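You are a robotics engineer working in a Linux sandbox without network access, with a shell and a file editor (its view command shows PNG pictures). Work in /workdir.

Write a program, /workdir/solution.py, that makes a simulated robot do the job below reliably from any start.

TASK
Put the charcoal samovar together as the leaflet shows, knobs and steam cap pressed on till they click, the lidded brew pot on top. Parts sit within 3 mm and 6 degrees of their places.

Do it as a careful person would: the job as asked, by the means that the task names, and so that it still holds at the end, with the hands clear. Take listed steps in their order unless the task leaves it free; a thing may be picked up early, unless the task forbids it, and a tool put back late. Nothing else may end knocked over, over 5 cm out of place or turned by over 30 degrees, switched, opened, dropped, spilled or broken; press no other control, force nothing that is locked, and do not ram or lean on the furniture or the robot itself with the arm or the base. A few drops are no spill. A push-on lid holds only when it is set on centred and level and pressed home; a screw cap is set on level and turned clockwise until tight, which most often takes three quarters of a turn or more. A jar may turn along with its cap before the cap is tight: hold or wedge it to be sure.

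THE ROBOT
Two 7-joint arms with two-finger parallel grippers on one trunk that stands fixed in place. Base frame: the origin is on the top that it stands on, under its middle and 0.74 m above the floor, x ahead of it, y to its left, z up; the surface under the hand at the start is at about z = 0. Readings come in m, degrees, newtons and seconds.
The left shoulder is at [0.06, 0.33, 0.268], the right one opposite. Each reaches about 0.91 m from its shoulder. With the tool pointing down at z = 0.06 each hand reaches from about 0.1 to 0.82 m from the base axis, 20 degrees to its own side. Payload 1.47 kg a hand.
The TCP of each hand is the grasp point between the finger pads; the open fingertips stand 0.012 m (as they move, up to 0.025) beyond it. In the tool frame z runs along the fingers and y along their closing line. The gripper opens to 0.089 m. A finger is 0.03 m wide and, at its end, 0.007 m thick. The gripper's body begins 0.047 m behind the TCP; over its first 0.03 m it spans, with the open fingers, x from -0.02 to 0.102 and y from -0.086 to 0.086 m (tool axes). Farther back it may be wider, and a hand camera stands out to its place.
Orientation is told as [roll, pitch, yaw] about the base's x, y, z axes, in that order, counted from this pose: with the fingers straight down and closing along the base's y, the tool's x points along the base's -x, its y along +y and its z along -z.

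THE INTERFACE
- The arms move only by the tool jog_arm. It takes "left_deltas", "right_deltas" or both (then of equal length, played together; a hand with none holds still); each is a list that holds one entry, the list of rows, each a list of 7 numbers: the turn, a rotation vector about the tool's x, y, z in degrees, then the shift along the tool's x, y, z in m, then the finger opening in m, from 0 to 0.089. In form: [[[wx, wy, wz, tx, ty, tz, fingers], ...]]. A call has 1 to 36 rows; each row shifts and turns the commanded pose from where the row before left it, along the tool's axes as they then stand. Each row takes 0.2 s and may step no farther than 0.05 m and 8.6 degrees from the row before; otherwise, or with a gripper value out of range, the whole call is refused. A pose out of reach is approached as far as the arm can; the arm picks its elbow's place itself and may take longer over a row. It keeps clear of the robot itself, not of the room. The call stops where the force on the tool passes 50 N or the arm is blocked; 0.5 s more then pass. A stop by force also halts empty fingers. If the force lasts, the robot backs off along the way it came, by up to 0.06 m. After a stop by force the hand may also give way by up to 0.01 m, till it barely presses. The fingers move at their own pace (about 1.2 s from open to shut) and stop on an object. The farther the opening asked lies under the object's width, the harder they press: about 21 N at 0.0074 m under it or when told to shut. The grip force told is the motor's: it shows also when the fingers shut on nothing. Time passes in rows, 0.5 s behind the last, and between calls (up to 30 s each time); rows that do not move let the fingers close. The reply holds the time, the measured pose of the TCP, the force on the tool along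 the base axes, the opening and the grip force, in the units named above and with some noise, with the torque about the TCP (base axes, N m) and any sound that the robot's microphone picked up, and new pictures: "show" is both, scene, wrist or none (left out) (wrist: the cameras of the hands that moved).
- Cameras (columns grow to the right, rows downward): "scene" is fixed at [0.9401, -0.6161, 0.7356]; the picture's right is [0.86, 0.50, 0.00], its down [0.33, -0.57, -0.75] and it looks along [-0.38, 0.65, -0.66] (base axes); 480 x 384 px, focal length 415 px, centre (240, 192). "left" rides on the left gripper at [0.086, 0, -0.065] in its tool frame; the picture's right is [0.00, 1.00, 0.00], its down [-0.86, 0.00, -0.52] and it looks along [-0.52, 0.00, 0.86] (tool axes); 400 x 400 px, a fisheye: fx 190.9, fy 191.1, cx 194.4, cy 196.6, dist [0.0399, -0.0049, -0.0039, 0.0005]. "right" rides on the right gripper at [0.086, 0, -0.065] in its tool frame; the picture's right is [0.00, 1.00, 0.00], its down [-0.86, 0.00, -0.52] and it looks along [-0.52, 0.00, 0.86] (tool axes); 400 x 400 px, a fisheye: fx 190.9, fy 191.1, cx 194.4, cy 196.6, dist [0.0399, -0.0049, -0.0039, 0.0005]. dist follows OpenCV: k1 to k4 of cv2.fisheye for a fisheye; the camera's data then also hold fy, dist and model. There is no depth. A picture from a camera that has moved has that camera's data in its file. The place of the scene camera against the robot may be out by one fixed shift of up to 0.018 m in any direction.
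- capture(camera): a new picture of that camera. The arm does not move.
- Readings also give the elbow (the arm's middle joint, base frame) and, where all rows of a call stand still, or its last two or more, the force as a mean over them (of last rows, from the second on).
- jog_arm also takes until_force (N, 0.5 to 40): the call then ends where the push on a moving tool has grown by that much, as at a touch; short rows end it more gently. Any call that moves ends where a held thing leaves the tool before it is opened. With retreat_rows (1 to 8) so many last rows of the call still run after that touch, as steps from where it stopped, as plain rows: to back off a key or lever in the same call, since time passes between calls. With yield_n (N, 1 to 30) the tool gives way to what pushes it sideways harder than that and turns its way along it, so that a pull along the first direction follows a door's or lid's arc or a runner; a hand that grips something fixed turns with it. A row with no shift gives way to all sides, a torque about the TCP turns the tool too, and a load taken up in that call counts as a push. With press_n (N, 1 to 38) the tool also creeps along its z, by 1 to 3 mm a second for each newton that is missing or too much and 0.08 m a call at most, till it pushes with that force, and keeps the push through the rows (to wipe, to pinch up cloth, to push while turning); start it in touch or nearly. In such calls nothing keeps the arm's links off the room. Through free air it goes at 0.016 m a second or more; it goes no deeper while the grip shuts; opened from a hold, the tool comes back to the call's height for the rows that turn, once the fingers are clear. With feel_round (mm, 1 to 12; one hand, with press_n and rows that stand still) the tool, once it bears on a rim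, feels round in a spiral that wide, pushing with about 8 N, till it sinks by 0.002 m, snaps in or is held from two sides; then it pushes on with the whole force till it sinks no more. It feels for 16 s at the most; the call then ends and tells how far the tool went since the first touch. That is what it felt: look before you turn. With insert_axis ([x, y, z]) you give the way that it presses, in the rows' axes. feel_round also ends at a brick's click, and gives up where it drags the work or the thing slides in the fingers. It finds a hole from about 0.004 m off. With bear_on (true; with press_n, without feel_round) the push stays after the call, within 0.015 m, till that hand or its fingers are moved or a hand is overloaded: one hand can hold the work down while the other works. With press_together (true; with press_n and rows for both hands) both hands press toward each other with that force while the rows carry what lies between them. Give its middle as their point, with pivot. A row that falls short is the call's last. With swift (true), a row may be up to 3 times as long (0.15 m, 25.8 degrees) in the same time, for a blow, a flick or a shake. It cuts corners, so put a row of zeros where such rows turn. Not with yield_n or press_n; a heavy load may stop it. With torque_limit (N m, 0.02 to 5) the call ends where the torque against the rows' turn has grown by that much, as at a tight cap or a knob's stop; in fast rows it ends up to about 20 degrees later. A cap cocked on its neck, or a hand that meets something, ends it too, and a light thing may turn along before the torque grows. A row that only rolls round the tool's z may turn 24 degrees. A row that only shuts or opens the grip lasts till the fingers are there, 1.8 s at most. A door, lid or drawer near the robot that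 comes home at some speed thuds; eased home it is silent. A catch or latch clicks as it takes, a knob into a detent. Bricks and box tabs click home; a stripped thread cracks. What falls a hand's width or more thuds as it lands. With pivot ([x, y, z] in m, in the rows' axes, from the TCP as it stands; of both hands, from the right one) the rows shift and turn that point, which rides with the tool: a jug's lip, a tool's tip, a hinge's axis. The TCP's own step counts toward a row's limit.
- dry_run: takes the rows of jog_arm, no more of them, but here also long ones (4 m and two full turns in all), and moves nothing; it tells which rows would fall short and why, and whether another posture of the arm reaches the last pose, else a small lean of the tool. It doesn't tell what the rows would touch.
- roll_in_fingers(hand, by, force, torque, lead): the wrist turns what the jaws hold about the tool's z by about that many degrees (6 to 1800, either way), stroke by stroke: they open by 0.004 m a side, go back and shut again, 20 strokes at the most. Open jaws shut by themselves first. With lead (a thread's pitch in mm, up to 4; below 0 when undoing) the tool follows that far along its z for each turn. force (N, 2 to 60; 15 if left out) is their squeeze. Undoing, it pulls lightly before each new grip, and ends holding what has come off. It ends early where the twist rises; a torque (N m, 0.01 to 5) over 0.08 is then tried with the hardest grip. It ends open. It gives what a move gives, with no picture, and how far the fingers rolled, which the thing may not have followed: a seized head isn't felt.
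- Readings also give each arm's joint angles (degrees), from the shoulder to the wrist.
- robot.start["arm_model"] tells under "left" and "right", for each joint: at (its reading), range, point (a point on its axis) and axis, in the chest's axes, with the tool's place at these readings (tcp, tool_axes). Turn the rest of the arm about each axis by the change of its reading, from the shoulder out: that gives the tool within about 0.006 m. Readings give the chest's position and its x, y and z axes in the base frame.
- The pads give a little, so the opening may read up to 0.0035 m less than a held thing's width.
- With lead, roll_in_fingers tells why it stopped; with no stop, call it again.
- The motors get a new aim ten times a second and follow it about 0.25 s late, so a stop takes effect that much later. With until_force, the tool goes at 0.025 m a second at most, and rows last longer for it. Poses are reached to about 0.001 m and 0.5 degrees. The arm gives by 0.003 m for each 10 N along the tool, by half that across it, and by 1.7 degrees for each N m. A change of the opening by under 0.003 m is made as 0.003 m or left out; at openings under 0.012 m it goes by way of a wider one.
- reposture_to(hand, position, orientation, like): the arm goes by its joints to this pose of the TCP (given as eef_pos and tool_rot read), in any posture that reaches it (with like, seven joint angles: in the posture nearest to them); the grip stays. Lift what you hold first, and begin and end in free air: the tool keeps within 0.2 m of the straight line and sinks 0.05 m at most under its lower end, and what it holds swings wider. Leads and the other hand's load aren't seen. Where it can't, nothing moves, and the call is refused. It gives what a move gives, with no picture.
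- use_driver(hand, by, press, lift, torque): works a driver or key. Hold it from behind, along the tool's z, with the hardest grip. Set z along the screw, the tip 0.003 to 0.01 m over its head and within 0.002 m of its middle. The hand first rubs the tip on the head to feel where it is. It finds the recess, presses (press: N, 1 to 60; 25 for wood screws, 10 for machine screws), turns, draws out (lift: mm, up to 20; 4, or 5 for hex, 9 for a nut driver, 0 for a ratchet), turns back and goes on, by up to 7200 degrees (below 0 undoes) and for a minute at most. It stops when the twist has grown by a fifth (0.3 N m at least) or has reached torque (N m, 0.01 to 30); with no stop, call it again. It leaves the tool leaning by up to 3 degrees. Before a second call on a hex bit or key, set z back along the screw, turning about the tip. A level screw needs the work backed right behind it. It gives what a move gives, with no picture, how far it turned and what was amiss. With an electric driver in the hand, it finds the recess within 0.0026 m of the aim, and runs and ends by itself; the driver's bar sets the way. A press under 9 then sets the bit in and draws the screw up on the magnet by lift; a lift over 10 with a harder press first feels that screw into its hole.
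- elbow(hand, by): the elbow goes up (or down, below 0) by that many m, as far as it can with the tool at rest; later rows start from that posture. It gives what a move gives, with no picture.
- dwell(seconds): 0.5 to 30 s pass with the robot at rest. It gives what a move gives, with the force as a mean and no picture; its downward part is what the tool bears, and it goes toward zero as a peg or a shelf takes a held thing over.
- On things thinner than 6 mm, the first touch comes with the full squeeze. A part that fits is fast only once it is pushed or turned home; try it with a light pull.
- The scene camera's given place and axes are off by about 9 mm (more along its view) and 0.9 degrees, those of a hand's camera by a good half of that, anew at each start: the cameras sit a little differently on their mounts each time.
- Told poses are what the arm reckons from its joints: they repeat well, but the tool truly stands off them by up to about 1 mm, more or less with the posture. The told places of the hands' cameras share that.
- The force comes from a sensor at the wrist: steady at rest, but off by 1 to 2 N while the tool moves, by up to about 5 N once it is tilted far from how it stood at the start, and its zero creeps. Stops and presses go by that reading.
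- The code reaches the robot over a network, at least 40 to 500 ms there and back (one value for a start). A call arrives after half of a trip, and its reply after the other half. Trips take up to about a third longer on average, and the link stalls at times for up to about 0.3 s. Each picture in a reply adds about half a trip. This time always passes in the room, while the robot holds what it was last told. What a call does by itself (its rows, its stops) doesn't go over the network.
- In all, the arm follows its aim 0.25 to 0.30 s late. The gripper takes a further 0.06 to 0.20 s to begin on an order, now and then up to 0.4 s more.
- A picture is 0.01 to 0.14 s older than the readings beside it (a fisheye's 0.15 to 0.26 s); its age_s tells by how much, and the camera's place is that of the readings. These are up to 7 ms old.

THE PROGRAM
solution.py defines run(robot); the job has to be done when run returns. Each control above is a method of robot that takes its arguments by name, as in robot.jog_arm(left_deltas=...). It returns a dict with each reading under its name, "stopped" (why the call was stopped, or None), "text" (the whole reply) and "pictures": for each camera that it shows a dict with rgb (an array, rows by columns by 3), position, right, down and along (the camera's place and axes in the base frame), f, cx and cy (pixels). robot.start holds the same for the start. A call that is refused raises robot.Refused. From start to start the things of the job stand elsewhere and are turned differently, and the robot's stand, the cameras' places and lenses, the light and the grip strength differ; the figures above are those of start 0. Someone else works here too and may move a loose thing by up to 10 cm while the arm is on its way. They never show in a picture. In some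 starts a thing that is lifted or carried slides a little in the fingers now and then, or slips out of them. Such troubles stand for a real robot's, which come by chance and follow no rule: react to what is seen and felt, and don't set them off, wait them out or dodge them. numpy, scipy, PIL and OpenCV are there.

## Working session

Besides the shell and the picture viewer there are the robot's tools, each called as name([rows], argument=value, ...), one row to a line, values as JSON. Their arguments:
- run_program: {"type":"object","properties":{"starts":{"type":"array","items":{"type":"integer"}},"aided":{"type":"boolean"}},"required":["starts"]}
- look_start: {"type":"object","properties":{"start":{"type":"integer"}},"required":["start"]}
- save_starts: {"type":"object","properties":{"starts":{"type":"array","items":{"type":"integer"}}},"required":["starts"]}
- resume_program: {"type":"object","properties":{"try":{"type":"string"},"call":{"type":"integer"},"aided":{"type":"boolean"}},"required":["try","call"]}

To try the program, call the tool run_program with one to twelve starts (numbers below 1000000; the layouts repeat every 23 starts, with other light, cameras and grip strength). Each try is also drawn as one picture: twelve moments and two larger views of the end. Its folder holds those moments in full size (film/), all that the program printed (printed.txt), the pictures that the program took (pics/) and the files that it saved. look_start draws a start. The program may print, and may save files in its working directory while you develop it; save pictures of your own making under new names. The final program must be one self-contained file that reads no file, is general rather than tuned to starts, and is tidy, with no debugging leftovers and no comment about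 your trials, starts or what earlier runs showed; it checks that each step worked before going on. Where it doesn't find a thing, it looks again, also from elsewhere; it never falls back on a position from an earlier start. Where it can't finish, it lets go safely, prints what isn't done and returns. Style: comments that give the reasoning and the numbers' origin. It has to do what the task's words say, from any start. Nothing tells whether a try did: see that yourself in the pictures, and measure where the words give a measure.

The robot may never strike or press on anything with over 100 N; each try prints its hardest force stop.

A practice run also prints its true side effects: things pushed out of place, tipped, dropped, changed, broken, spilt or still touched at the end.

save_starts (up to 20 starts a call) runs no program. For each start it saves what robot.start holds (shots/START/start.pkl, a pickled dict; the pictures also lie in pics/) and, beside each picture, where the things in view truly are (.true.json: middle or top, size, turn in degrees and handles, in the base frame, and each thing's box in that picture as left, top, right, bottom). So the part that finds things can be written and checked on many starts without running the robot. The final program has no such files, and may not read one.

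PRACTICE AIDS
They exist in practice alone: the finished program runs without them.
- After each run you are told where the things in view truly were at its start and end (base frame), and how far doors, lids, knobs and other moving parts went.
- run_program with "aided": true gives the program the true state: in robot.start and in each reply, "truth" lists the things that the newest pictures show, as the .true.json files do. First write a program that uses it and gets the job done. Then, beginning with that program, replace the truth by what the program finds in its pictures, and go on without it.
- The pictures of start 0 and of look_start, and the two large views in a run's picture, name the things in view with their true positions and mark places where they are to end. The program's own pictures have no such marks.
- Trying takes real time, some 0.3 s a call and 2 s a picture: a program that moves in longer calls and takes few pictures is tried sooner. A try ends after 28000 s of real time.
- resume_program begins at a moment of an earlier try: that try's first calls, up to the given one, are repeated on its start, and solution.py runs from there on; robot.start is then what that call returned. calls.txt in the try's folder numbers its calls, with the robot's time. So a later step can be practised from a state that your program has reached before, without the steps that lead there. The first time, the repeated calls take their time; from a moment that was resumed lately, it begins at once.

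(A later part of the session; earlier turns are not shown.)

```bash
cd /workdir; cat src/70_job.py
```

```text
# ---------------------------------------------------------------- the job

# The leaflet's steps in their order. Each part has its place on a base (mm, in the base's frame), is free of the
# others when entry mm above it, and finds its way in from about play mm off.
Step = namedtuple('Step', 'kind base place entry play')
STEPS = [Step(kind, base, Pose(np.array(at) * MM, turn(X * 90 * (kind is GRIP))), entry * MM, play * MM)
         for kind, base, at, entry, play in [
             (GRIP, SAMOVAR, (88, 0, 125.6), 13, 2),
             (GRIP, SAMOVAR, (-88, 0, 125.6), 13, 2),
             (KEY, SAMOVAR, (0, -88, 72.5), 18, 2.5),
             (FLUE, SAMOVAR, (0, 0, 66.4), 15, 3),
             (LID, SAMOVAR, (0, 0, 143), 43, 3),
             (CAP, LID, (0, 40, 13.5), 8, 1.5),
             (KNOB, LID, (40, 0, 14), 7.5, 1.5),
             (KNOB, LID, (-40, 0, 14), 7.5, 1.5),
             (CROWN, LID, (0, 0, 32), 11, 2.5),
             (POT, CROWN, (0, 0, 24), 10, 2.5),
             (POT_LID, POT, (0, 0, 45), 7, 2)]]
PRESSED = CAP, KNOB
SEARCH_ORDER = LID, FLUE, POT, CROWN, POT_LID, KEY, GRIP, KNOB, CAP  # large and plain ones first

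SEEN = 0.35  # a thing that is there has about 0.6 of its edges borne out, one that is not about 0.2
TOUCH = 3    # N, just over the noise of the force reading while the tool moves
BUMP = 7     # N, on ways that should be free
REGRASP = 1  # the cost of having to put a part down and take it anew


class Job:
    """Finds the things, and takes the steps one by one, each till it is seen or felt to have worked."""

    def __init__(self, robot):
        self.link, self.scene = Link(robot), Scene()
        self.arms = [Arm(self.link, name) for name in ('left', 'right')]
        self.done, self.shaken = {}, False  # the part of each step that is done; if there was trouble since their check
        self.surveys = self.detours = self.doubts = 0

    @property
    def open_steps(self):
        return [step for step in STEPS if step not in self.done]

    def seat_of(self, step):
        base = next(thing for thing in [self.scene.samovar] + self.scene.placed if thing.kind is step.base)
        return base.pose @ step.place

    # ------------------------------------------------------------ getting about

    def go(self, arm, goal, opening):
        (*out, up), (over, *down), joints = plan_route(self.scene, arm, goal, opening)
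        for pose in out:
            arm.creep(pose, 0.01, BUMP)
        if arm.off(up) > 1.5:
            arm.move(up, 0.015 if arm.load else 0.03)
        if not arm.load:
            arm.set_opening(opening)
        arm.swing_to(over, joints)
        for pose in down:
            arm.creep(pose, 0.01, BUMP)

    def park(self, arms):
        for arm in arms:
            if not arm.parked:
                self.go(arm, arm.berth, WIDE)

    def travel(self, arm, goal, opening=WIDE):
        """Only one arm is over the table at a time."""
        self.park([other for other in self.arms if other is not arm])
        self.go(arm, goal, opening)

    # ------------------------------------------------------------ looking

    def look_at(self, target, distance, count, elevations, subject=None, arms=None):
        """Pictures of the target from several sides, by an empty hand: best the one that is out, else the nearer."""
        arms = sorted((arm for arm in arms or self.arms if not arm.load),
                      key=lambda arm: np.linalg.norm(arm.chain.shoulder - target) + 0.1 * arm.parked)
        for arm in arms:
            poses = viewpoints(self.scene, arm, target, distance, count, elevations, subject)
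            if len(poses) >= (2 if arm is arms[-1] else count):
                with suppress(NoWay):
                    views = []
                    for pose in poses:
                        self.travel(arm, pose)
                        views.append(arm.look())
                    return views
        raise Trouble('no hand finds room to look from')

    def survey(self, arm):
        """Pictures of that arm's half of the table; each survey is taken from other places."""
        self.surveys += 1
        shift = 0.06 * heading(110 * self.surveys) * (self.surveys > 2)
        return self.look_at(np.array([0.52, arm.chain.side * 0.27, 0]) + shift, 0.325, 6, (63, 75), arms=[arm])

    def calibrate(self, arm):
        """Finds the samovar and corrects the mount of that hand's camera on it. Gives a survey by that hand."""
        for _ in range(3):
            arm.camera.mount = Pose()
            wide = self.survey(arm)
            body = find_standing(BODY, [Evidence(view, []) for view in wide], (0.3, -0.3), (0.8, 0.3), 0.02, [0])
            self.scene.samovar = self.scene.samovar or Thing(SAMOVAR, body.pose)
            self.scene.move_samovar(Pose(body.pose.p, self.scene.samovar.pose.R))
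            near = self.look_at(body.pose.p + 0.11 * Z, 0.2, 5, (50, 75), self.scene.samovar, [arm])
            samovar = find_samovar(SAMOVAR, near, [], body.pose.p, calibrate=True)
            samovar = fit(samovar, near + wide, [], level(0.003, 2), (4, 3, 2, 2, 1.5, 1.5), calibrate=True)
            in_each = all(support(samovar, [view], [])[0] > SEEN for view in near)
            if in_each and self.bears_out(samovar, near, []) > 0.45:
                self.scene.move_samovar(samovar.pose)
                return wide
        raise Trouble('the samovar is not found')

    def take_bearings(self):
        scene = self.scene
        views = [view for arm in self.arms for view in self.calibrate(arm)]
        scene.leaflet = find_leaflet([Evidence(view, scene.things()) for view in views], scene.things())
        self.find_the_rest(views)

    def find_the_rest(self, views):
        """The boards, and all parts that are not accounted for."""
        scene = self.scene
        known = scene.things(scene.fixtures, *scene.boards)
        evidence = [Evidence(view, known) for view in views]
        scene.boards = find_boards(evidence, known)
        scene.fixtures = find_fixtures(scene.boards, views, known + scene.boards)
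        missing = Counter(step.kind for step in STEPS) - Counter(part.kind for part in scene.placed + scene.loose)
        for kind in sorted(missing.elements(), key=SEARCH_ORDER.index):
            if part := find_part(kind, evidence, scene):
                scene.loose.append(part)
                for e in evidence:
                    e.explain(part)

    def review(self):
        """Finds the samovar anew, and all that lies on the table."""
        self.scene.loose = [part for part in self.scene.loose if part.aloft]
        views = [view for arm in self.arms for view in self.survey(arm)]
        self.refind_samovar()
        self.find_the_rest(views)

    @staticmethod
    def bears_out(samovar, views, others):
        """The support for the samovar's place and, by its fittings, for its turn; 1 if too little of it shows.
        The thin fittings blur more than the rest and get about 0.75 of its support."""
        parts = (samovar, others, 1), (Thing(FITTINGS, samovar.pose), others + [samovar], 0.75)
        shares = [(*support(thing, views, hiders), usual) for thing, hiders, usual in parts]
        return min([1] + [share / usual for share, length, usual in shares if length > 150])

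    def track_samovar(self, views, others):
        """Follows small shifts of the samovar, which slides at a light push. Tells if it is still there."""
        samovar = fit(self.scene.assembly, views, others, level(0.003, 2), (6, 4, 3, 2, 1.5))
        if self.bears_out(samovar, views, others) < SEEN:
            return False
        self.scene.move_samovar(samovar.pose)
        return True

    def refind_samovar(self):
        scene = self.scene
        for distance in (0.28, 0.34):
            views = self.look_at(scene.samovar.pose.p + Z * scene.top / 2, distance, 3, (58, 70), scene.samovar)
            others = scene.things(scene.samovar, *scene.placed)
            samovar = find_samovar(scene.whole, views, others, scene.samovar.pose.p)
            if self.bears_out(samovar, views, others) > SEEN:
                return scene.move_samovar(samovar.pose)
        raise Trouble('the samovar is not found again')

    def seek(self, kind, near, views, ruled_out):
        """A part of that kind that is not known yet: in these views, else on a new survey of the nearer half of the
        table, else of both. Till all is seen, a doubtful find does not count."""
        scene = self.scene
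        arms = sorted(self.arms, key=lambda arm: np.linalg.norm(arm.chain.shoulder - near))
        for arm, least in zip([None] + arms, (0.8, 0.75, 0.4)):
            views = views + self.survey(arm) if arm else views
            evidence = [Evidence(view, scene.things()) for view in views]
            if views and (part := find_part(kind, evidence, scene, ruled_out, least)):
                scene.loose.append(part)
                return part
        raise Trouble(f'the {kind.name} is not found')

    def locate(self, kind, near):
        """The loose part of that kind which is nearest to a place, as close pictures show it."""
        scene, ruled_out = self.scene, []
        known = [part for part in scene.loose if part.kind is kind]
        part = min(known, key=lambda p: np.linalg.norm(p.middle - near)) if known else self.seek(kind, near, [], [])
        while True:
            views = self.look_at(part.middle, 0.13 + kind.radius, 3, (58, 45, 72), part)
            found, value = examine(part, views, scene.things(part), scene.ground)
            # On its vent the cap hardly shows, brass on brass; there the pressing finger will tell.
            if value > SEEN or kind is CAP and np.linalg.norm(found.middle - kind.middle - near) < 0.003:
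                part.pose = found.pose
                return part
            scene.loose.remove(part)
            ruled_out.append(part.middle)
            if len(ruled_out) > 3:
                raise Surprise(f'the {kind.name} is not where it seemed to be')
            part = self.seek(kind, part.middle, views, ruled_out)

    def check_load(self, arm, view, lifted=True):
        held, share = find_load(arm.held, view, self.scene.things(), lifted)
        if share > 0.7 * SEEN:
            arm.load = Thing(held.kind, view.tool.inv @ held.pose)

    # ------------------------------------------------------------ taking and putting

    def take(self, part, plan):
        arm, grasp, others = plan.arm, plan.grasp, self.scene.things(part)
        tool = part.pose @ grasp.pose
        self.scene.mishaps.append(tool)  # till the part is in the fingers
        self.travel(arm, tool.shifted(-HOVER * tool.axis), plan.opening)
        view = arm.look()
        seen = fit(part, [view], others, level(0.0015, 2), (3, 2, 1.5))
        share, length = support(seen, [view], others)
        if length > 20 and share < 0.7 * SEEN:
            raise Trouble(f'the {part.kind.name} has moved')
        # One picture tells little of the distance, so only what lies across the line of sight is corrected.
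        sight = unit(part.middle - view.pose.p)
        part.pose = seen.pose.shifted(at_height((part.middle - seen.middle) @ sight * sight, 0))
        tool = part.pose @ grasp.pose
        arm.settle(tool.shifted(-HOVER * tool.axis), 1.5)
        try:
            arm.creep(tool, 0.005, 5)
            arm.settle(tool, 0.7)
            arm.set_opening(0)
            if abs(arm.width - grasp.width) > 0.0035:
                raise Trouble(f'the fingers did not close on the {part.kind.name} as they should')
        except Trouble:
            arm.let_go(plan.opening)
            raise
        # The pads have drawn the part to their middle; across them it is where it lay.
        load = grasp.pose.inv.shifted((tool.p - arm.pose.p) @ tool.R * (1, 0, 1))
        arm.load, arm.load_width, arm.taken_at = Thing(part.kind, load), arm.width, arm.pose
        self.scene.loose.remove(part)
        self.scene.mishaps.pop()
        self.check_load(arm, arm.look(), lifted=False)
        arm.move(arm.pose.shifted(Z * LIFT), 0.008)

    def release(self, arm, opening):
        part = arm.held
        self.scene.loose.append(part)
        arm.let_go(opening)
        return part

    @staticmethod
    def aim(arm, destination, now=None):
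        """The tool's pose and the opening for putting the load there, as it now sits in the fingers."""
        placing = destination.best(arm, arm.grasp, now=now)
        if not placing:
            raise Trouble(f'the {arm.load.kind.name} cannot be put down the way it is held')
        return placing.pose @ arm.grasp.pose, placing.opening

    def put_aside(self, arm, destination):
        tool, _ = self.aim(arm, destination)
        self.travel(arm, tool.shifted(Z * (destination.rise + 0.01)))
        self.check_load(arm, arm.look())
        tool, opening = self.aim(arm, destination, arm.pose)
        arm.settle(tool.shifted(Z * destination.rise), 1.5)
        arm.move(tool.shifted(-Z * 0.008), 0.002, TOUCH)
        self.release(arm, opening)

    def shove(self, part):
        arm, tool, stroke = plan_shove(self.scene, self.arms, part)
        self.travel(arm, tool.shifted(-HOVER * tool.axis), 0)
        arm.creep(tool, 0.005, 5)
        arm.settle(tool, 0.7)
        arm.move(tool.shifted(stroke), 0.004, BUMP)
        part.pose = part.pose.shifted(unit(stroke) * max(span(arm.pose.p, tool.p) - 0.012, 0))
        arm.let_go(0)

    def line_up(self, arm, step):
        """Brings the load close over its seat, guided by pictures that show both. Gives the aim."""
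        scene, tool = self.scene, None

        def aim(now):
            destination = onto(scene, arm.load, self.seat_of(step))
            return *self.aim(arm, destination, now), destination.rise

        for _ in range(4):
            tool, _, rise = aim(tool)
            self.travel(arm, tool.shifted(Z * rise))
            view = arm.look()
            self.check_load(arm, view)
            if not self.track_samovar([view], [arm.held]):
                self.refind_samovar()
                continue
            tool = aim(tool)[0]
            arm.creep(tool.shifted(Z * rise), 0.01, BUMP)
            arm.creep(tool.shifted(Z * (step.entry + 0.006)), 0.004, TOUCH + 1)
            view = arm.look()
            self.check_load(arm, view)
            if self.track_samovar([view], [arm.held]):
                return aim(tool)[:2]
        raise Trouble(f'the {step.kind.name} could not be lined up')

    def feel_in(self, arm, tool, step):
        """Lowers the load till it is home, with the tool at that pose. Where it lands on a rim, it hops round
        the aim: feeling sideways would drag the samovar along. 8 N is the most that does not slide a part, and bends
        the arm by up to 5 mm. A part that has clicked is not lifted again, as it would take the lid along."""
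        hops = [ring * step.play * heading(yaw + 30 * ring) for ring in (1, 2) for yaw in range(0, 360, 60)]
        for hop in [0 * X] + hops:
            over = tool.shifted(hop + Z * (step.entry + 0.004))
            if hop.any():
                arm.move(Pose(at_height(arm.pose.p, over.p[2]), over.R), 0.005)
            arm.settle(over, 0.4)
            for force in (TOUCH, 8, 8):
                arm.move(tool.shifted(hop - Z * 0.008), 0.002, force)
                gap = arm.pose.p[2] - tool.p[2]
                if gap < -0.006:
                    raise Trouble(f'the {step.kind.name} met no seat')
                if gap < 0.0025:
                    return
                if gap > step.entry - 0.003 and not self.link.clicked:
                    break
            if self.link.clicked:
                return
        raise Trouble(f'the {step.kind.name} does not go in')

    def sits(self, part, step):
        """The task allows 3 mm and 6 degrees, and the lid only 4.3 degrees, which shift its pins by 3 mm; the rest is
        for the error of the measurement. A part that is still to be pressed home only has to be on its pin."""
        shift, tilt = difference(part, self.seat_of(step))
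        if step.kind in PRESSED:
            return shift < (0.005 if tilt < 20 else 0.003)
        return shift < 0.0025 and tilt < (3.3 if step.kind is LID else 4.5)

    def confirm(self, part, step):
        scene, kind = self.scene, step.kind
        views = self.look_at(part.middle, 0.13 + kind.radius, 2 + (kind is LID), (45, 58, 35), part)
        if not self.track_samovar(views, [part]):
            self.refind_samovar()
        others = scene.things(part)
        found = fit(Thing(kind, self.seat_of(step)), views, others, loose(0.002, 3), (5, 4, 3, 2, 1.5))
        if kind is LID:
            found = fit(with_pins_found(found, views, others), views, others, loose(0.001, 2), (2, 1.5))
        if support(found, views, others)[0] < SEEN or not self.sits(found, step):
            raise Trouble(f'the {kind.name} does not sit right')
        part.pose = found.pose

    def press(self, part, step):
        """A part slides in the fingers long before it clicks, so it is pressed with the shut fingertips. Such a fit
        may take about 35 N; the robot stops by itself at 50."""
        part.pose = self.seat_of(step)
        arm, tool = plan_press(self.scene, self.arms, part)
        self.travel(arm, tool.shifted(Z * 0.015), 0)
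        arm.settle(tool.shifted(Z * 0.015), 0.7)
        felt = arm.move(tool.shifted(-Z * 0.005), 0.002, TOUCH) and arm.pose.p[2] > tool.p[2] - 0.003
        if felt and not self.link.clicked:
            arm.press_down(42)
        arm.move(tool.shifted(Z * 0.02), 0.005)
        if not (felt or self.link.clicked):
            self.scene.loose.remove(part)
            raise Trouble(f'the {part.kind.name} is not felt on its seat')

    # ------------------------------------------------------------ one step

    def best_move(self, part, seat, detours=True):
        """The cost of the best move that takes the part to its seat or to where it is better to take, its plan, and
        that resting place. A detour that does not right the part is judged together with the move after it, and grows
        dearer with each one made, lest the part be carried round for ever."""
        scene, best = self.scene, (np.inf, None, None)
        ready = part.kind in (GRIP, KEY) or not part.tipped
        if plan := ready and plan_move(scene, self.arms, part, onto(scene, part, seat)):
            best = plan.cost, plan, None
        for rest, rights_it in resting_places(scene, self.arms, part, seat.p) if best[0] > 2 * REGRASP else ():
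            if plan := (rights_it or detours) and plan_move(scene, self.arms, part, rest, best[0] - REGRASP):
                cost = plan.cost + REGRASP
                if not rights_it:
                    lying, part.pose = part.pose, plan.placing.pose
                    cost += min(self.best_move(part, seat, False)[0], 20) + self.detours
                    part.pose = lying
                best = min(best, (cost, plan, rest), key=lambda move: move[0])
        return best

    def choose(self, part, step):
        """What to move, how, and where to unless it is the seat: the part, or else a neighbour that is in the way."""
        scene, seat = self.scene, self.seat_of(step)
        _, plan, rest = self.best_move(part, seat)
        if plan:
            return part, plan, rest
        for other in [other for other in scene.loose if other is not part and span(other.middle, part.middle) < 0.13]:
            scene.loose.remove(other)
            in_the_way = self.best_move(part, seat)[1]
            scene.loose.append(other)
            if in_the_way:
                other = self.locate(other.kind, other.middle)
                for rest, _ in resting_places(scene, self.arms, other, seat.p):
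                    if plan := plan_move(scene, self.arms, other, rest):
                        return other, plan, rest
        return part, None, None

    def book(self, part, step):
        """A seated part is level at its seat's height. Sight errs as much as the hand, so the part counts as halfway
        between where it was seen and where it belongs; that also keeps errors from adding up in the stack."""
        seat = self.seat_of(step)
        yaw = (bearing(seat.R.T @ part.pose.R[:, 0]) + 90) % 180 - 90 if step.kind.period else 0
        part.pose = Pose(at_height((part.middle + seat.p) / 2, seat.p[2]), turn(Z * yaw / 2) @ seat.R)
        self.scene.loose.remove(part)
        self.done[step] = part
        self.scene.set_placed(list(self.done.values()))

    def check_over(self):
        """A fall or a bump may unseat what nothing holds down: the grips, the key and the top of the stack.
        Each of these steps is open again till its part is seen to sit."""
        done = [step for step in STEPS if step in self.done]
        for step in done:
            if step.kind in (GRIP, KEY) or step is done[-1] and step.kind not in PRESSED:
                part = self.done.pop(step)
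                self.scene.set_placed(list(self.done.values()))
                self.scene.loose.append(part)
                self.confirm(part, step)
                self.book(part, step)
        self.shaken = False

    def advance(self, step):
        """Moves one part: to its place if that can be done, else so that it can be done next."""
        part = self.locate(step.kind, self.seat_of(step).p)
        if self.shaken and not part.aloft:
            self.check_over()
        if not self.sits(part, step):
            part, plan, destination = self.choose(part, step)
            if not plan:
                return self.shove(part)
            self.take(part, plan)
            if destination:
                self.detours += 1
                return self.put_aside(plan.arm, destination)
            tool, opening = self.line_up(plan.arm, step)
            self.feel_in(plan.arm, tool, step)
            part = self.release(plan.arm, opening)
            if step.kind not in PRESSED:
                self.confirm(part, step)
        if step.kind in PRESSED and not self.link.clicked:
            self.press(part, step)
            if not self.link.clicked:
                print(f'The {step.kind.name} was pressed hard, but no click was heard.')
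        self.book(part, step)
        self.link.clicked, self.detours, self.doubts = False, 0, 0

    def free_hands(self):
        """A part that was lost is first looked for under the hand: in its seat, on the samovar or on the table.
        One that is still held is put down on a board, or failing that where it was taken."""
        scene = self.scene
        for arm in self.arms:
            if arm.load and not arm.gripping:
                part, seat, arm.load = arm.held, self.seat_of(self.open_steps[0]), None
                over_body = span(part.cloud, scene.samovar.pose.p).min() < 0.052
                fall = max((part.cloud[:, 2] - (scene.top if over_body else scene.ground(part.cloud))).min(), 0)
                part.pose = seat if span(part.middle, seat.p) < 0.015 else part.pose.shifted(-Z * fall)
                scene.loose.append(part)
            if arm.load:
                places = resting_places(scene, [arm], arm.held, scene.samovar.pose.p)
                if destination := next((place for place, _ in places if place.best(arm, arm.grasp)), None):
                    with suppress(NoWay):
                        self.put_aside(arm, destination)
            if arm.load:
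                if arm.off(lifted := arm.taken_at.shifted(Z * LIFT)) > 5:
                    self.travel(arm, lifted)
                arm.move(arm.taken_at, 0.002, TOUCH)
                self.release(arm, min(arm.load_width + 0.01, WIDE))

    def work(self):
        """Goes on with the first open step till none is left and all is seen to sit. After a surprise, and after every
        third other trouble, the whole table is looked over."""
        tries = Counter()
        while tries[step := next(iter(self.open_steps), None)] < 30:
            tries[step] += 1
            try:
                self.free_hands()
                if self.doubts >= 3:
                    self.doubts = 0
                    self.review()
                if not step:
                    return self.check_over()
                self.advance(step)
            except Trouble as trouble:
                print(f'Trying again: {trouble}.')
                self.doubts += 3 if isinstance(trouble, Surprise) else 1
                self.shaken, self.detours = True, 0
        raise Trouble('too many tries')


def run(robot):
    job = Job(robot)
    try:
        job.take_bearings()
        job.work()
    except Trouble as trouble:
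        print(f'Giving up: {trouble}. Not in place:', ', '.join(step.kind.name for step in job.open_steps) or 'nothing')
    try:
        job.free_hands()
        job.park(job.arms)
    except Trouble as trouble:
        print(f'The hands are not clear: {trouble}.')
```

```bash
cd /workdir; cat src/45_find.py; cat src/50_arm.py
```

```text
# ---------------------------------------------------------------- finding the things

def level(shift, twist):
    """The leeway of a thing that stands upright at a known height."""
    return np.array([shift, shift, 0, 0, 0, twist], float)


def loose(shift, twist):
    return np.array([shift] * 3 + [twist] * 3, float)


def find_standing(kind, evidence, low, high, step, yaws):
    """The best place for a thing that stands on the table, from a grid of places and the yaws."""
    spots = at_height(lattice(low, high, step).reshape(-1, 2), kind.middle[2])
    middles = np.repeat(spots, len(yaws), 0)
    turns = np.tile([turn(Z * yaw) for yaw in yaws], (len(spots), 1, 1))
    return climb(kind, middles, turns, evidence, level(0.6 * step, 6 * (len(yaws) > 1)), keep=1)[0]


def spun(thing, yaw):
    """The thing turned about its own axis."""
    return Thing(thing.kind, thing.pose @ Pose(R=turn(Z * yaw)))


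def find_samovar(kind, views, others, near, calibrate=False):
    """The samovar, as far as it is built, within a good 10 cm of a place. With calibrate, the mounts of the cameras
    are corrected on it. The round body comes first, since the thin forks can't be matched till all else is right."""
    evidence = [Evidence(view, others) for view in views]
    body = find_standing(BODY if calibrate else kind, evidence, near[:2] - 0.12, near[:2] + 0.13, 0.02, [0])
    body = fit(Thing(BODY, body.pose), views, others, level(0.02, 0), (16, 12, 10, 8, 6, 5, 4, 3), calibrate=calibrate)
    evidence = [Evidence(view, others, body.middle, kind.radius) for view in views]
    samovar = max((spun(Thing(kind, body.pose), yaw) for yaw in range(0, 360, 2)), key=lambda s: match(s, evidence))
    off_axis = Kind('', [p for p in kind.shape.pieces if isinstance(p, Prism) or span(p.frame.p, 0) > 0.005], 2)

    def borne_out(option):
        share, length = support(Thing(off_axis, option.pose), views, others + [option])
        return (share - 0.3) * length

    # Colour finds the square foot. Which of its sides have the forks, the tap and the key, only edges tell for sure.
    samovar = max((fit(spun(samovar, yaw), views, others, level(0.002, 3), (5, 3, 2)) for yaw in range(0, 360, 90)),
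                  key=borne_out)
    return fit(samovar, views, others, level(0.005, 3), (5, 4, 3, 2, 2, 1.5, 1.5), calibrate=calibrate)


def find_leaflet(evidence, others):
    """It stands between the arms and faces away from the robot."""
    leaflet = find_standing(LEAFLET, evidence, (0.12, -0.2), (0.36, 0.2), 0.04, range(60, 121, 15))
    # Its printed frame makes rival edges, so the fit is begun from several places.
    views = [e.view for e in evidence]
    fits = [fit(Thing(LEAFLET, leaflet.pose.nudged(np.array([x, y, 0, 0, 0, yaw]))), views, others, level(0.03, 8),
                (12, 8, 5, 3, 2)) for x, y, yaw in ((0, 0, 0), (0.01, 0.02, 4), (0.01, -0.02, -4))]
    return max(fits, key=lambda thing: support(thing, views, others)[0])


def find_boards(evidence, others):
    """Wood on wood shows by its edges alone, where a board is some 20 % lighter than the table. The wood in the
    pictures is laid flat, and on either side of the robot the rectangle with the clearest such sides is a board."""
    cell, views, boards = 0.002, [e.view for e in evidence], []
    for side in (-1, 1):
        corner = np.array([0.52 - 0.32, side * 0.27 - 0.32])
        points = at_height(lattice(corner, corner + 0.639, cell), BOARD_TOP * MM)
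        slopes, count = 0, 0
        for e in evidence:
            odds, seen = e.read(e.pose.inv(points), WOOD)
            wood = ndimage.binary_erosion(seen & (odds > -0.3), iterations=2)
            flat = tones(sample(e.view.image, e.view.project(points)))[..., 0]
            slopes, count = slopes + np.stack(np.gradient(flat, axis=(1, 0))) * wood, count + wood
        slopes = np.clip(slopes / (count + 0.5), -0.06, 0.06)
        size, best = slopes.shape[1:], (-1, None)
        half = np.round(np.array(BOARD_HALF) * MM / cell).astype(int)
        for yaw in np.arange(0, 180, 1.5):
            warp = cv2.getRotationMatrix2D((size[1] / 2, size[0] / 2), yaw, 1)
            score = 0
            for k, normal in enumerate(turn(Z * yaw).T[:2]):
                across = cv2.warpAffine(np.float32(normal[0] * slopes[0] + normal[1] * slopes[1]), warp, size)
                edge = (1, 2 * half[1]) if k == 0 else (2 * half[0], 1)
                rise = cv2.blur(across, edge, borderType=cv2.BORDER_CONSTANT)
                score = score + sum(np.roll(np.maximum(s * rise, 0) ** 0.5, s * half[k], 1 - k) for s in (1, -1))
            score[:half[1]] = score[-half[1]:] = score[:, :half[0]] = score[:, -half[0]:] = 0
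            row, column = np.unravel_index(score.argmax(), size)
            spot = corner + cell * cv2.invertAffineTransform(warp) @ (column, row, 1)
            best = max(best, (score.max(), Pose([*spot, 0], turn(Z * yaw))), key=lambda b: b[0])
        boards.append(fit(Thing(BOARD, best[1]), views, others, level(0.003, 1), (3, 2)))
    return boards


def find_fixtures(boards, views, others):
    """The holders and rails are on one of the boards, one way round or the other."""
    guesses = [spun(Thing(FIXTURES, board.pose), yaw) for board in boards for yaw in (0, 180)]
    return max(guesses, key=lambda guess: support(guess, views, others)[0])


def rest_turns(kind):
    """Ways in which a part may be turned to start a search from: upright, upside down and lying."""
    tips = [np.eye(3)] + [turn(X * 180)] * (not kind.reversible)
    turns = [tip @ turn(Z * yaw) for tip in tips for yaw in range(0, kind.period or 1, 20)]
    return np.array(turns + [turn(Z * yaw) @ turn(X * 90) @ turn(Z * roll)
                             for yaw in range(0, 180 if kind.reversible else 360, 20)
                             for roll in range(0, kind.period or 1, 45)])


def search(kind, spot, evidence, shift, ground):
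    """The ways in which a part may lie near the spot, by colour, the best first."""
    turns = rest_turns(kind)
    spots = spot + shift * np.array([(0, 0, 0), X, Y, -X, -Y])
    return climb(kind, np.repeat(spots, len(turns), 0), np.tile(turns, (len(spots), 1, 1)), evidence,
                 loose(shift, 14), ground)


def sightings(kind, evidence, scene, count):
    """The places where most pictures agree on the part's colour: at the heights where its middle can be on the
    table, and, as it may have fallen there, anywhere in or on the samovar."""
    cell, found = 0.004, []
    material = np.bincount(kind.dots[1], kind.dots[2].sum(0)).argmax()
    standing = kind.high[2] - kind.middle[2]
    table, axis = at_height(lattice(*FIELD, cell), 0), scene.samovar.pose.p[:2]
    layers = [table + Z * (scene.ground(table)[..., None] + height)
              for height in {round(min(kind.high[1], standing), 2), round(standing, 2)}]
    layers += [at_height(lattice(axis - 0.12, axis + 0.12, cell), z) for z in np.arange(0.1, scene.top + 0.04, 0.012)]
    for points in layers:
        odds, seen = np.sum([e.read(e.pose.inv(points).astype(np.float32), material) for e in evidence], 0)
        # A patch of the part's own size counts, a wider field of its colour does not.
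        votes, size = np.maximum(odds + 0.5 * seen, 0) / (seen + 3), min(kind.high[1], 0.025) / cell
        votes = ndimage.gaussian_filter(votes, 0.5 * size) - ndimage.gaussian_filter(votes, 2.5 * size)
        peaks = (votes == ndimage.maximum_filter(votes, 7)) & (votes > 0.05) & (points[..., 0] < FAR_EDGE + 0.008)
        found += zip(votes[peaks], points[peaks])
    best = []
    for vote, point in sorted(found, key=lambda f: -f[0]):
        if len(best) < count and all(np.linalg.norm((point - other) * (1, 1, 0.3)) > 0.015 for _, other in best):
            best.append((vote, point))
    return best


def pin_down(part, views, others):
    """Colour places a part to a few mm, but a large one that lies on the samovar, brass on brass, only to 1 cm."""
    if part.aloft and part.kind.radius > 0.025:
        part = fit(part, views, others, loose(0.006, 10), (8, 6, 5))
    return fit(part, views, others, loose(0.003, 10), (5, 4, 3, 2, 1.5))


def merit(thing, evidence, others):
    """How well the pictures bear the thing out, by its edges and its colours: over 0.4 if it is there.
    In the dark body, or brass on brass, it is enough that the colours do not speak against it."""
    colours = match(thing, evidence)[1] / 0.3 + 0.7 * thing.aloft
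    return support(thing, [e.view for e in evidence], others)[0] * np.clip(colours, 0, 1)


def find_part(kind, evidence, scene, ruled_out=(), least=0.4):
    """The part at the best of its sightings, or None. A true find is worth about 1, a false one up to 0.7."""
    best, most, others = None, least, scene.things()
    for vote, spot in sightings(kind, evidence, scene, 6 + len(ruled_out)):
        if any(np.linalg.norm(spot - other) < 0.015 for other in ruled_out):
            continue
        near = [e for e in evidence if e.view.shows(e.view.project(spot))]
        part = search(kind, spot, near, 0.002 + 0.2 * kind.radius, scene.ground if spot[2] < 0.09 else None)[0]
        # The key's empty holder has the size of the cap and nearly its colour.
        mimic = kind is CAP and span(part.middle, scene.fixtures.pose(KEY_HOLDER * MM)) < 0.012
        if match(part, near)[1] > 0.1 and part.middle[0] < FAR_EDGE + 0.008 and not mimic:
            part = pin_down(part, [e.view for e in near], others)
            if (value := merit(part, near, others) + 0.5 * vote) > most:
                best, most = part, value
        if most > 0.95:
            break
    return best


def turned_about_middle(thing, R):
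    return Thing(thing.kind, thing.pose.nudged(np.r_[0, 0, 0, turn_of(R)], thing.kind.middle))


def difference(thing, pose):
    """How far (m) and by how many degrees the thing is off a pose, its symmetries allowed for."""
    kind, R = thing.kind, pose.R.T @ thing.pose.R
    tilt = angle(R[:, 2], Z)
    if kind.period:
        tilt = min(np.linalg.norm(turn_of(R @ turn(Z * yaw))) for yaw in range(0, 360, kind.period))
    return np.linalg.norm(thing.middle - pose(kind.middle)), min(tilt, 180 - tilt) if kind.reversible else tilt


def with_pins_found(lid, views, others):
    """The lid turned so that its pins and vent, brass on brass and too small for colour, lie on edges."""
    yaws = np.arange(0, 360, 2)
    shares = [support(spun(Thing(PINS, lid.pose), yaw), views, others + [lid])[0] for yaw in yaws]
    return spun(lid, yaws[np.argmax(shares)])


def let_down(part, ground):
    """A part that is nearly on the ground rests on it."""
    gap = (part.cloud[:, 2] - ground(part.cloud)).min()
    return Thing(part.kind, part.pose.shifted(-Z * gap * (abs(gap) < 0.0025)))


def examine(guess, views, others, ground):
    """How a part lies that is thought to be near the guess, from close views; and the merit of that."""
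    kind = guess.kind
    evidence = [Evidence(view, others, guess.middle, 1.5 * kind.radius + 0.015) for view in views]
    finds = search(kind, guess.middle, evidence, 0.002 + 0.2 * kind.radius, None if guess.aloft else ground)
    # Colour hardly tells one end from the other, and of the chunky knobs and cap not even where the axis is.
    options = finds + [turned_about_middle(found, turn(found.pose.R[:, 1] * 180)) for found in finds]
    if kind in (KNOB, CAP):
        options += [turned_about_middle(finds[0], R @ finds[0].pose.R.T) for R in rest_turns(kind)]
    guesses = []
    for option in options:
        if all(difference(option, other.pose)[1] > 25 for other in guesses):
            guesses.append(option)
    if kind is POT:
        guesses.append(spun(guesses[0], 180))

    def worth(thing):
        return support(thing, views, others)[0] + 0.5 * match(thing, evidence)[1]

    part = max((pin_down(start, views, others) for start in guesses + [guess]), key=worth)
    if kind is LID:
        part = fit(with_pins_found(part, views, others), views, others, loose(0.001, 2), (2, 1.5))
    # One that is nearly on end stands exactly so, unless that fits clearly worse.
    end = Z * np.sign(part.pose.axis[2])
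    upright = turned_about_middle(part, swing(part.pose.axis, end)) if angle(part.pose.axis, end) < 10 else part
    part, upright = (fit(let_down(option, ground), views, others, level(0.002, 3), (2, 1.5))
                     for option in (part, upright))
    part = upright if worth(upright) > worth(part) - 0.04 else part
    # A round part is counted as turned so that its y axis is level, which gives it a level closing line.
    return part if kind.period else spun(part, bearing(part.pose.R[2])), merit(part, evidence, others)


def find_load(held, view, others, lifted):
    """Where a part sits in the fingers, and the support for that. One picture tells little of its distance, so all
    but one way of shifting must be known. The pads fix it along the closing line. Till it is lifted, the ground fixes
    its height. After that it can only sink and swing, which is believed if it fits clearly better than staying put.
    The outline of a small, round part hardly shows a swing, and its reflections feign one; so little is allowed."""
    tool, pivot = view.tool, held.pose.inv(view.tool(Z * 0.015))
    line = tool.R[:, 1]
    forward = unit(np.cross(line, Z))
    axes = np.column_stack([forward, line, np.cross(forward, line)])
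    spin = 3 * (held.kind.period == 360)
    if not lifted:
        part = fit(held, [view], others, np.array([2 * MM, 0.3 * MM, 0.2 * MM, 0.5, 1, spin]), axes=axes, pivot=pivot)
        return part, support(part, [view], others)[0]
    options = [(held, support(held, [view], others)[0])]
    twists, swung = ((0, -9, 9), 4) if held.kind.radius > 0.025 else ((0,), 1.5)
    leeway = np.array([0.5 * MM, 0.3 * MM, 2.5 * MM, 0.5, swung, spin])
    for sink, twist in product((0, 0.005), twists):
        slid = Thing(held.kind, held.pose.nudged(np.r_[-sink * axes[:, 2], twist * line], pivot))
        part = fit(slid, [view], others, leeway, axes=axes, pivot=pivot)
        share, length = support(part, [view], others)
        options.append((part, share - (1.3 + 0.7 * bool(sink or twist)) / np.sqrt(length + 1)))
    best = max(options, key=lambda option: option[1])
    return best if best[0].middle[2] < held.middle[2] + MM else options[0]
# ---------------------------------------------------------------- the arms

DOWN = np.diag([-1.0, 1.0, -1.0])  # the tool's axes at roll = pitch = yaw = 0


class Trouble(Exception):
    """A step did not go as it should."""


class Surprise(Trouble):
    """The things do not lie as they are believed to."""


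class NoWay(Trouble):
    """An arm cannot get to a pose without passing too close to something."""


class Chain:
    """Kinematics of one arm, from the joint axes that the robot tells."""

    def __init__(self, model, chest):
        self.at = np.array(model['at'])
        self.points = chest(model['point'])
        self.axes = unit(np.array(model['axis'])) @ chest.R.T
        u, _, vt = np.linalg.svd(np.array(model['tool_axes']).T)
        self.tool = chest @ Pose(model['tcp'], u @ vt)
        self.shoulder = self.points[0]
        self.side = np.sign(self.shoulder[1])

    def forward(self, joints):
        """The tool's pose, and a point and the direction of each joint axis."""
        R, p, points, axes = np.eye(3), np.zeros(3), [], []
        for point, axis, change in zip(self.points, self.axes, joints - self.at):
            points.append(R @ point + p)
            axes.append(R @ axis)
            R = R @ turn(axis * change)
            p = points[-1] - R @ point
        return Pose(p, R) @ self.tool, np.array(points), np.array(axes)

    def solve(self, pose):
        """Joint angles for the pose with the elbow straight up (third joint at 0), or None."""
        wrist = pose.p - 0.247 * pose.axis - self.shoulder
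        if np.linalg.norm(wrist) > 0.72:  # the links from the shoulder to the wrist, laid end to end
            return None
        yaw = bearing((swing(pose.axis, -Z) @ pose.R @ DOWN)[:, 0])
        joints = np.array([-self.side * bearing(wrist), 20, 0, 100, 0, 60,
                           self.side * ((yaw - bearing(wrist)) % 360 - 180)])
        used = [0, 1, 3, 4, 5, 6]
        for _ in range(12):
            tool, points, axes = self.forward(joints)
            error = np.concatenate([pose.p - tool.p, 0.3 * cv2.Rodrigues(pose.R @ tool.R.T)[0].ravel()])
            if np.linalg.norm(error) < 0.0005:
                joints[6] = (joints[6] + 180) % 360 - 180
                return joints
            slope = np.hstack([np.cross(axes, tool.p - points), 0.3 * axes])[used]
            step = np.degrees(np.linalg.solve(slope @ slope.T + 2e-5 * np.eye(6), slope @ error))
            joints[used] += step * min(1, 25 / np.abs(step).max())
        return None


class Link:
    """The robot, its newest readings, and whether it has heard a click."""

    def __init__(self, robot):
        self.robot, self.reading, self.clicked = robot, robot.start, False

    def call(self, tool, **arguments):
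        """Tells why the call was stopped, or None."""
        try:
            self.reading = getattr(self.robot, tool)(**arguments)
        except self.robot.Refused as refusal:
            raise Trouble(f'{tool} was refused: {refusal}') from refusal
        self.clicked |= any(sound in str(self.reading.get('heard')) for sound in ('snap', 'click'))
        return self.reading['stopped']


class Arm:
    """One hand, its camera and the moves that it can make. load is the held part, in the tool frame."""

    def __init__(self, link, name):
        self.link, self.name, self.camera = link, name, Camera()
        start = link.reading
        self.chain = Chain(start['arm_model'][name], Pose(start['chest position'], np.array(start['chest axes']).T))
        self.opening, self.load, self.load_width, self.taken_at = WIDE, None, 0, None
        # The hand waits leaning outward: out of the way, yet with the arm straight ahead, its shoulder off the leaflet.
        self.berth = Pose([0.32, self.chain.side * 0.48, 0.37], turn(X * 35 * self.chain.side) @ turn(Z * 180) @ DOWN)

    def read(self, key):
        return np.array(self.link.reading[f'{self.name}_{key}'])

    @property
    def pose(self):
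        R = Rotation.from_euler('xyz', self.read('tool_rot'), degrees=True).as_matrix()
        return Pose(self.read('eef_pos'), R @ DOWN)

    @property
    def width(self):
        return float(self.read('grip_width'))

    @property
    def gripping(self):
        """The pads give by up to 3.5 mm; fingers that have closed farther have lost the part."""
        return self.width > self.load_width - 0.0035

    @property
    def parked(self):
        return np.linalg.norm(self.pose.p - self.berth.p) < 0.02

    @property
    def held(self):
        """The load in the base frame."""
        return Thing(self.load.kind, self.pose @ self.load.pose)

    @property
    def grasp(self):
        return Grasp(self.load.pose.inv, round(self.load_width, 4), 0)

    def look(self):
        picture = self.link.robot.capture(camera=self.name)['pictures'][self.name]
        return View(picture, self.camera, self.pose, self.width)

    def jog(self, steps, **options):
        """Play rows of turn and shift with the present opening; tells why they were stopped, or None."""
        rows = [[*map(float, step), float(self.opening)] for step in steps]
        return self.link.call('jog_arm', **{f'{self.name}_deltas': [rows]}, **options)

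    def set_opening(self, opening):
        """A row that only moves the fingers lasts till they are there."""
        if opening != self.opening:
            self.opening = opening
            self.jog([np.zeros(6)])

    def check(self, stopped, goal):
        """A move must end at its goal with the load in the hand; one that is out of reach ends without a word."""
        if self.load and not self.gripping:
            raise Trouble(f'the {self.load.kind.name} slipped out of the fingers')
        if stopped:
            raise Surprise(f'the {self.name} arm was stopped: {stopped}')
        if goal and np.linalg.norm(self.pose.p - goal.p) > 0.005:
            raise Trouble(f'the {self.name} arm fell short')

    def move(self, goal, step=0.03, touch=None):
        """Go straight to the goal, a step (m) a row. With touch, stop at that force (N), and tell if it came."""
        start = self.pose
        twist, shift = turn_of(start.R.T @ goal.R), goal.p - start.p
        n = int(max(np.linalg.norm(shift) / step, np.linalg.norm(twist) / 5)) + 1
        steps = [np.r_[twist / n, shift / n @ start.R @ turn(twist * k / n)] for k in range(n)] + [np.zeros(6)]
        for first in range(0, n, 35):
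            stopped = self.jog(steps[first:first + 35 + (first + 35 >= n)], **{'until_force': touch} if touch else {})
            touched = bool(touch and stopped and 'as was asked' in stopped)
            self.check(not touched and stopped, not touched and first + 35 >= n and goal)
            if touched:
                return True
        return False

    def off(self, goal):
        """How far the tool is from the goal, in mm or degrees, whichever is more."""
        return max(np.linalg.norm(self.pose.p - goal.p) / MM, np.linalg.norm(turn_of(self.pose.R.T @ goal.R)))

    def creep(self, goal, step, force):
        """Go a way that should be free, and back off if it is not."""
        start = self.pose
        if self.off(goal) > 1.5 and self.move(goal, step, force):
            self.move(self.pose.shifted(0.01 * unit(start.p - goal.p)))
            raise Surprise(f'the {self.name} hand met something on its way')

    def settle(self, goal, within):
        """A move ends up to 1.7 mm off; a second and third bring the tool within half a millimetre."""
        for _ in range(3):
            if self.off(goal) > within:
                self.move(goal, 0.01)

    def press_down(self, force):
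        """From a touch, push straight down till something clicks or that force is reached, and ease off again.
        The arm gives by 0.3 to 0.6 mm a newton, and outward as well as up, which would tip the samovar: so it is
        led inward as it goes, and each step makes up for the drift and the sideways force of the last."""
        spot, zero = self.pose.p, self.read('ft_force')
        inward, gone, rest = unit(at_height(self.chain.shoulder - spot, 0)), np.zeros(3), [np.zeros(6)]
        for _ in range(20):
            push = self.read('ft_force') - zero
            if self.link.clicked or push[2] > force or spot[2] - self.pose.p[2] > 0.008:
                break
            step = np.clip((force - push[2]) * 0.3 * MM, 1.5 * MM, 4 * MM) * (0.3 * inward - Z)
            step += at_height(0.7 * (spot - self.pose.p) + 0.12 * MM * push, 0)
            gone += step
            if self.jog([np.r_[0, 0, 0, step @ self.pose.R]] + rest):
                return  # a stop has eased off already
        self.jog([np.r_[0, 0, 0, -gone @ self.pose.R / 4]] * 4 + rest)

    def let_go(self, opening):
        """Open, and draw back along the fingers."""
        self.load = None
        self.set_opening(opening)
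        self.move(self.pose.shifted(-HOVER * self.pose.axis), 0.008)

    def swing_to(self, goal, joints, splits=2):
        """Go by the joints. Unlike a jog, which lets the elbow wander sideways, this keeps it up.
        A swing that is refused for its wide arc is made in halves."""
        orientation = Rotation.from_matrix(goal.R @ DOWN).as_euler('xyz', degrees=True)
        try:
            stopped = self.link.call('reposture_to', hand=self.name, position=goal.p.tolist(),
                                     orientation=orientation.tolist(), like=joints.tolist())
        except Trouble:
            if not splits:
                raise
            halfway = (self.read('joint angles') + joints) / 2
            self.swing_to(self.chain.forward(halfway)[0], halfway, splits - 1)
            return self.swing_to(goal, joints, splits - 1)
        self.check(stopped, goal)
```

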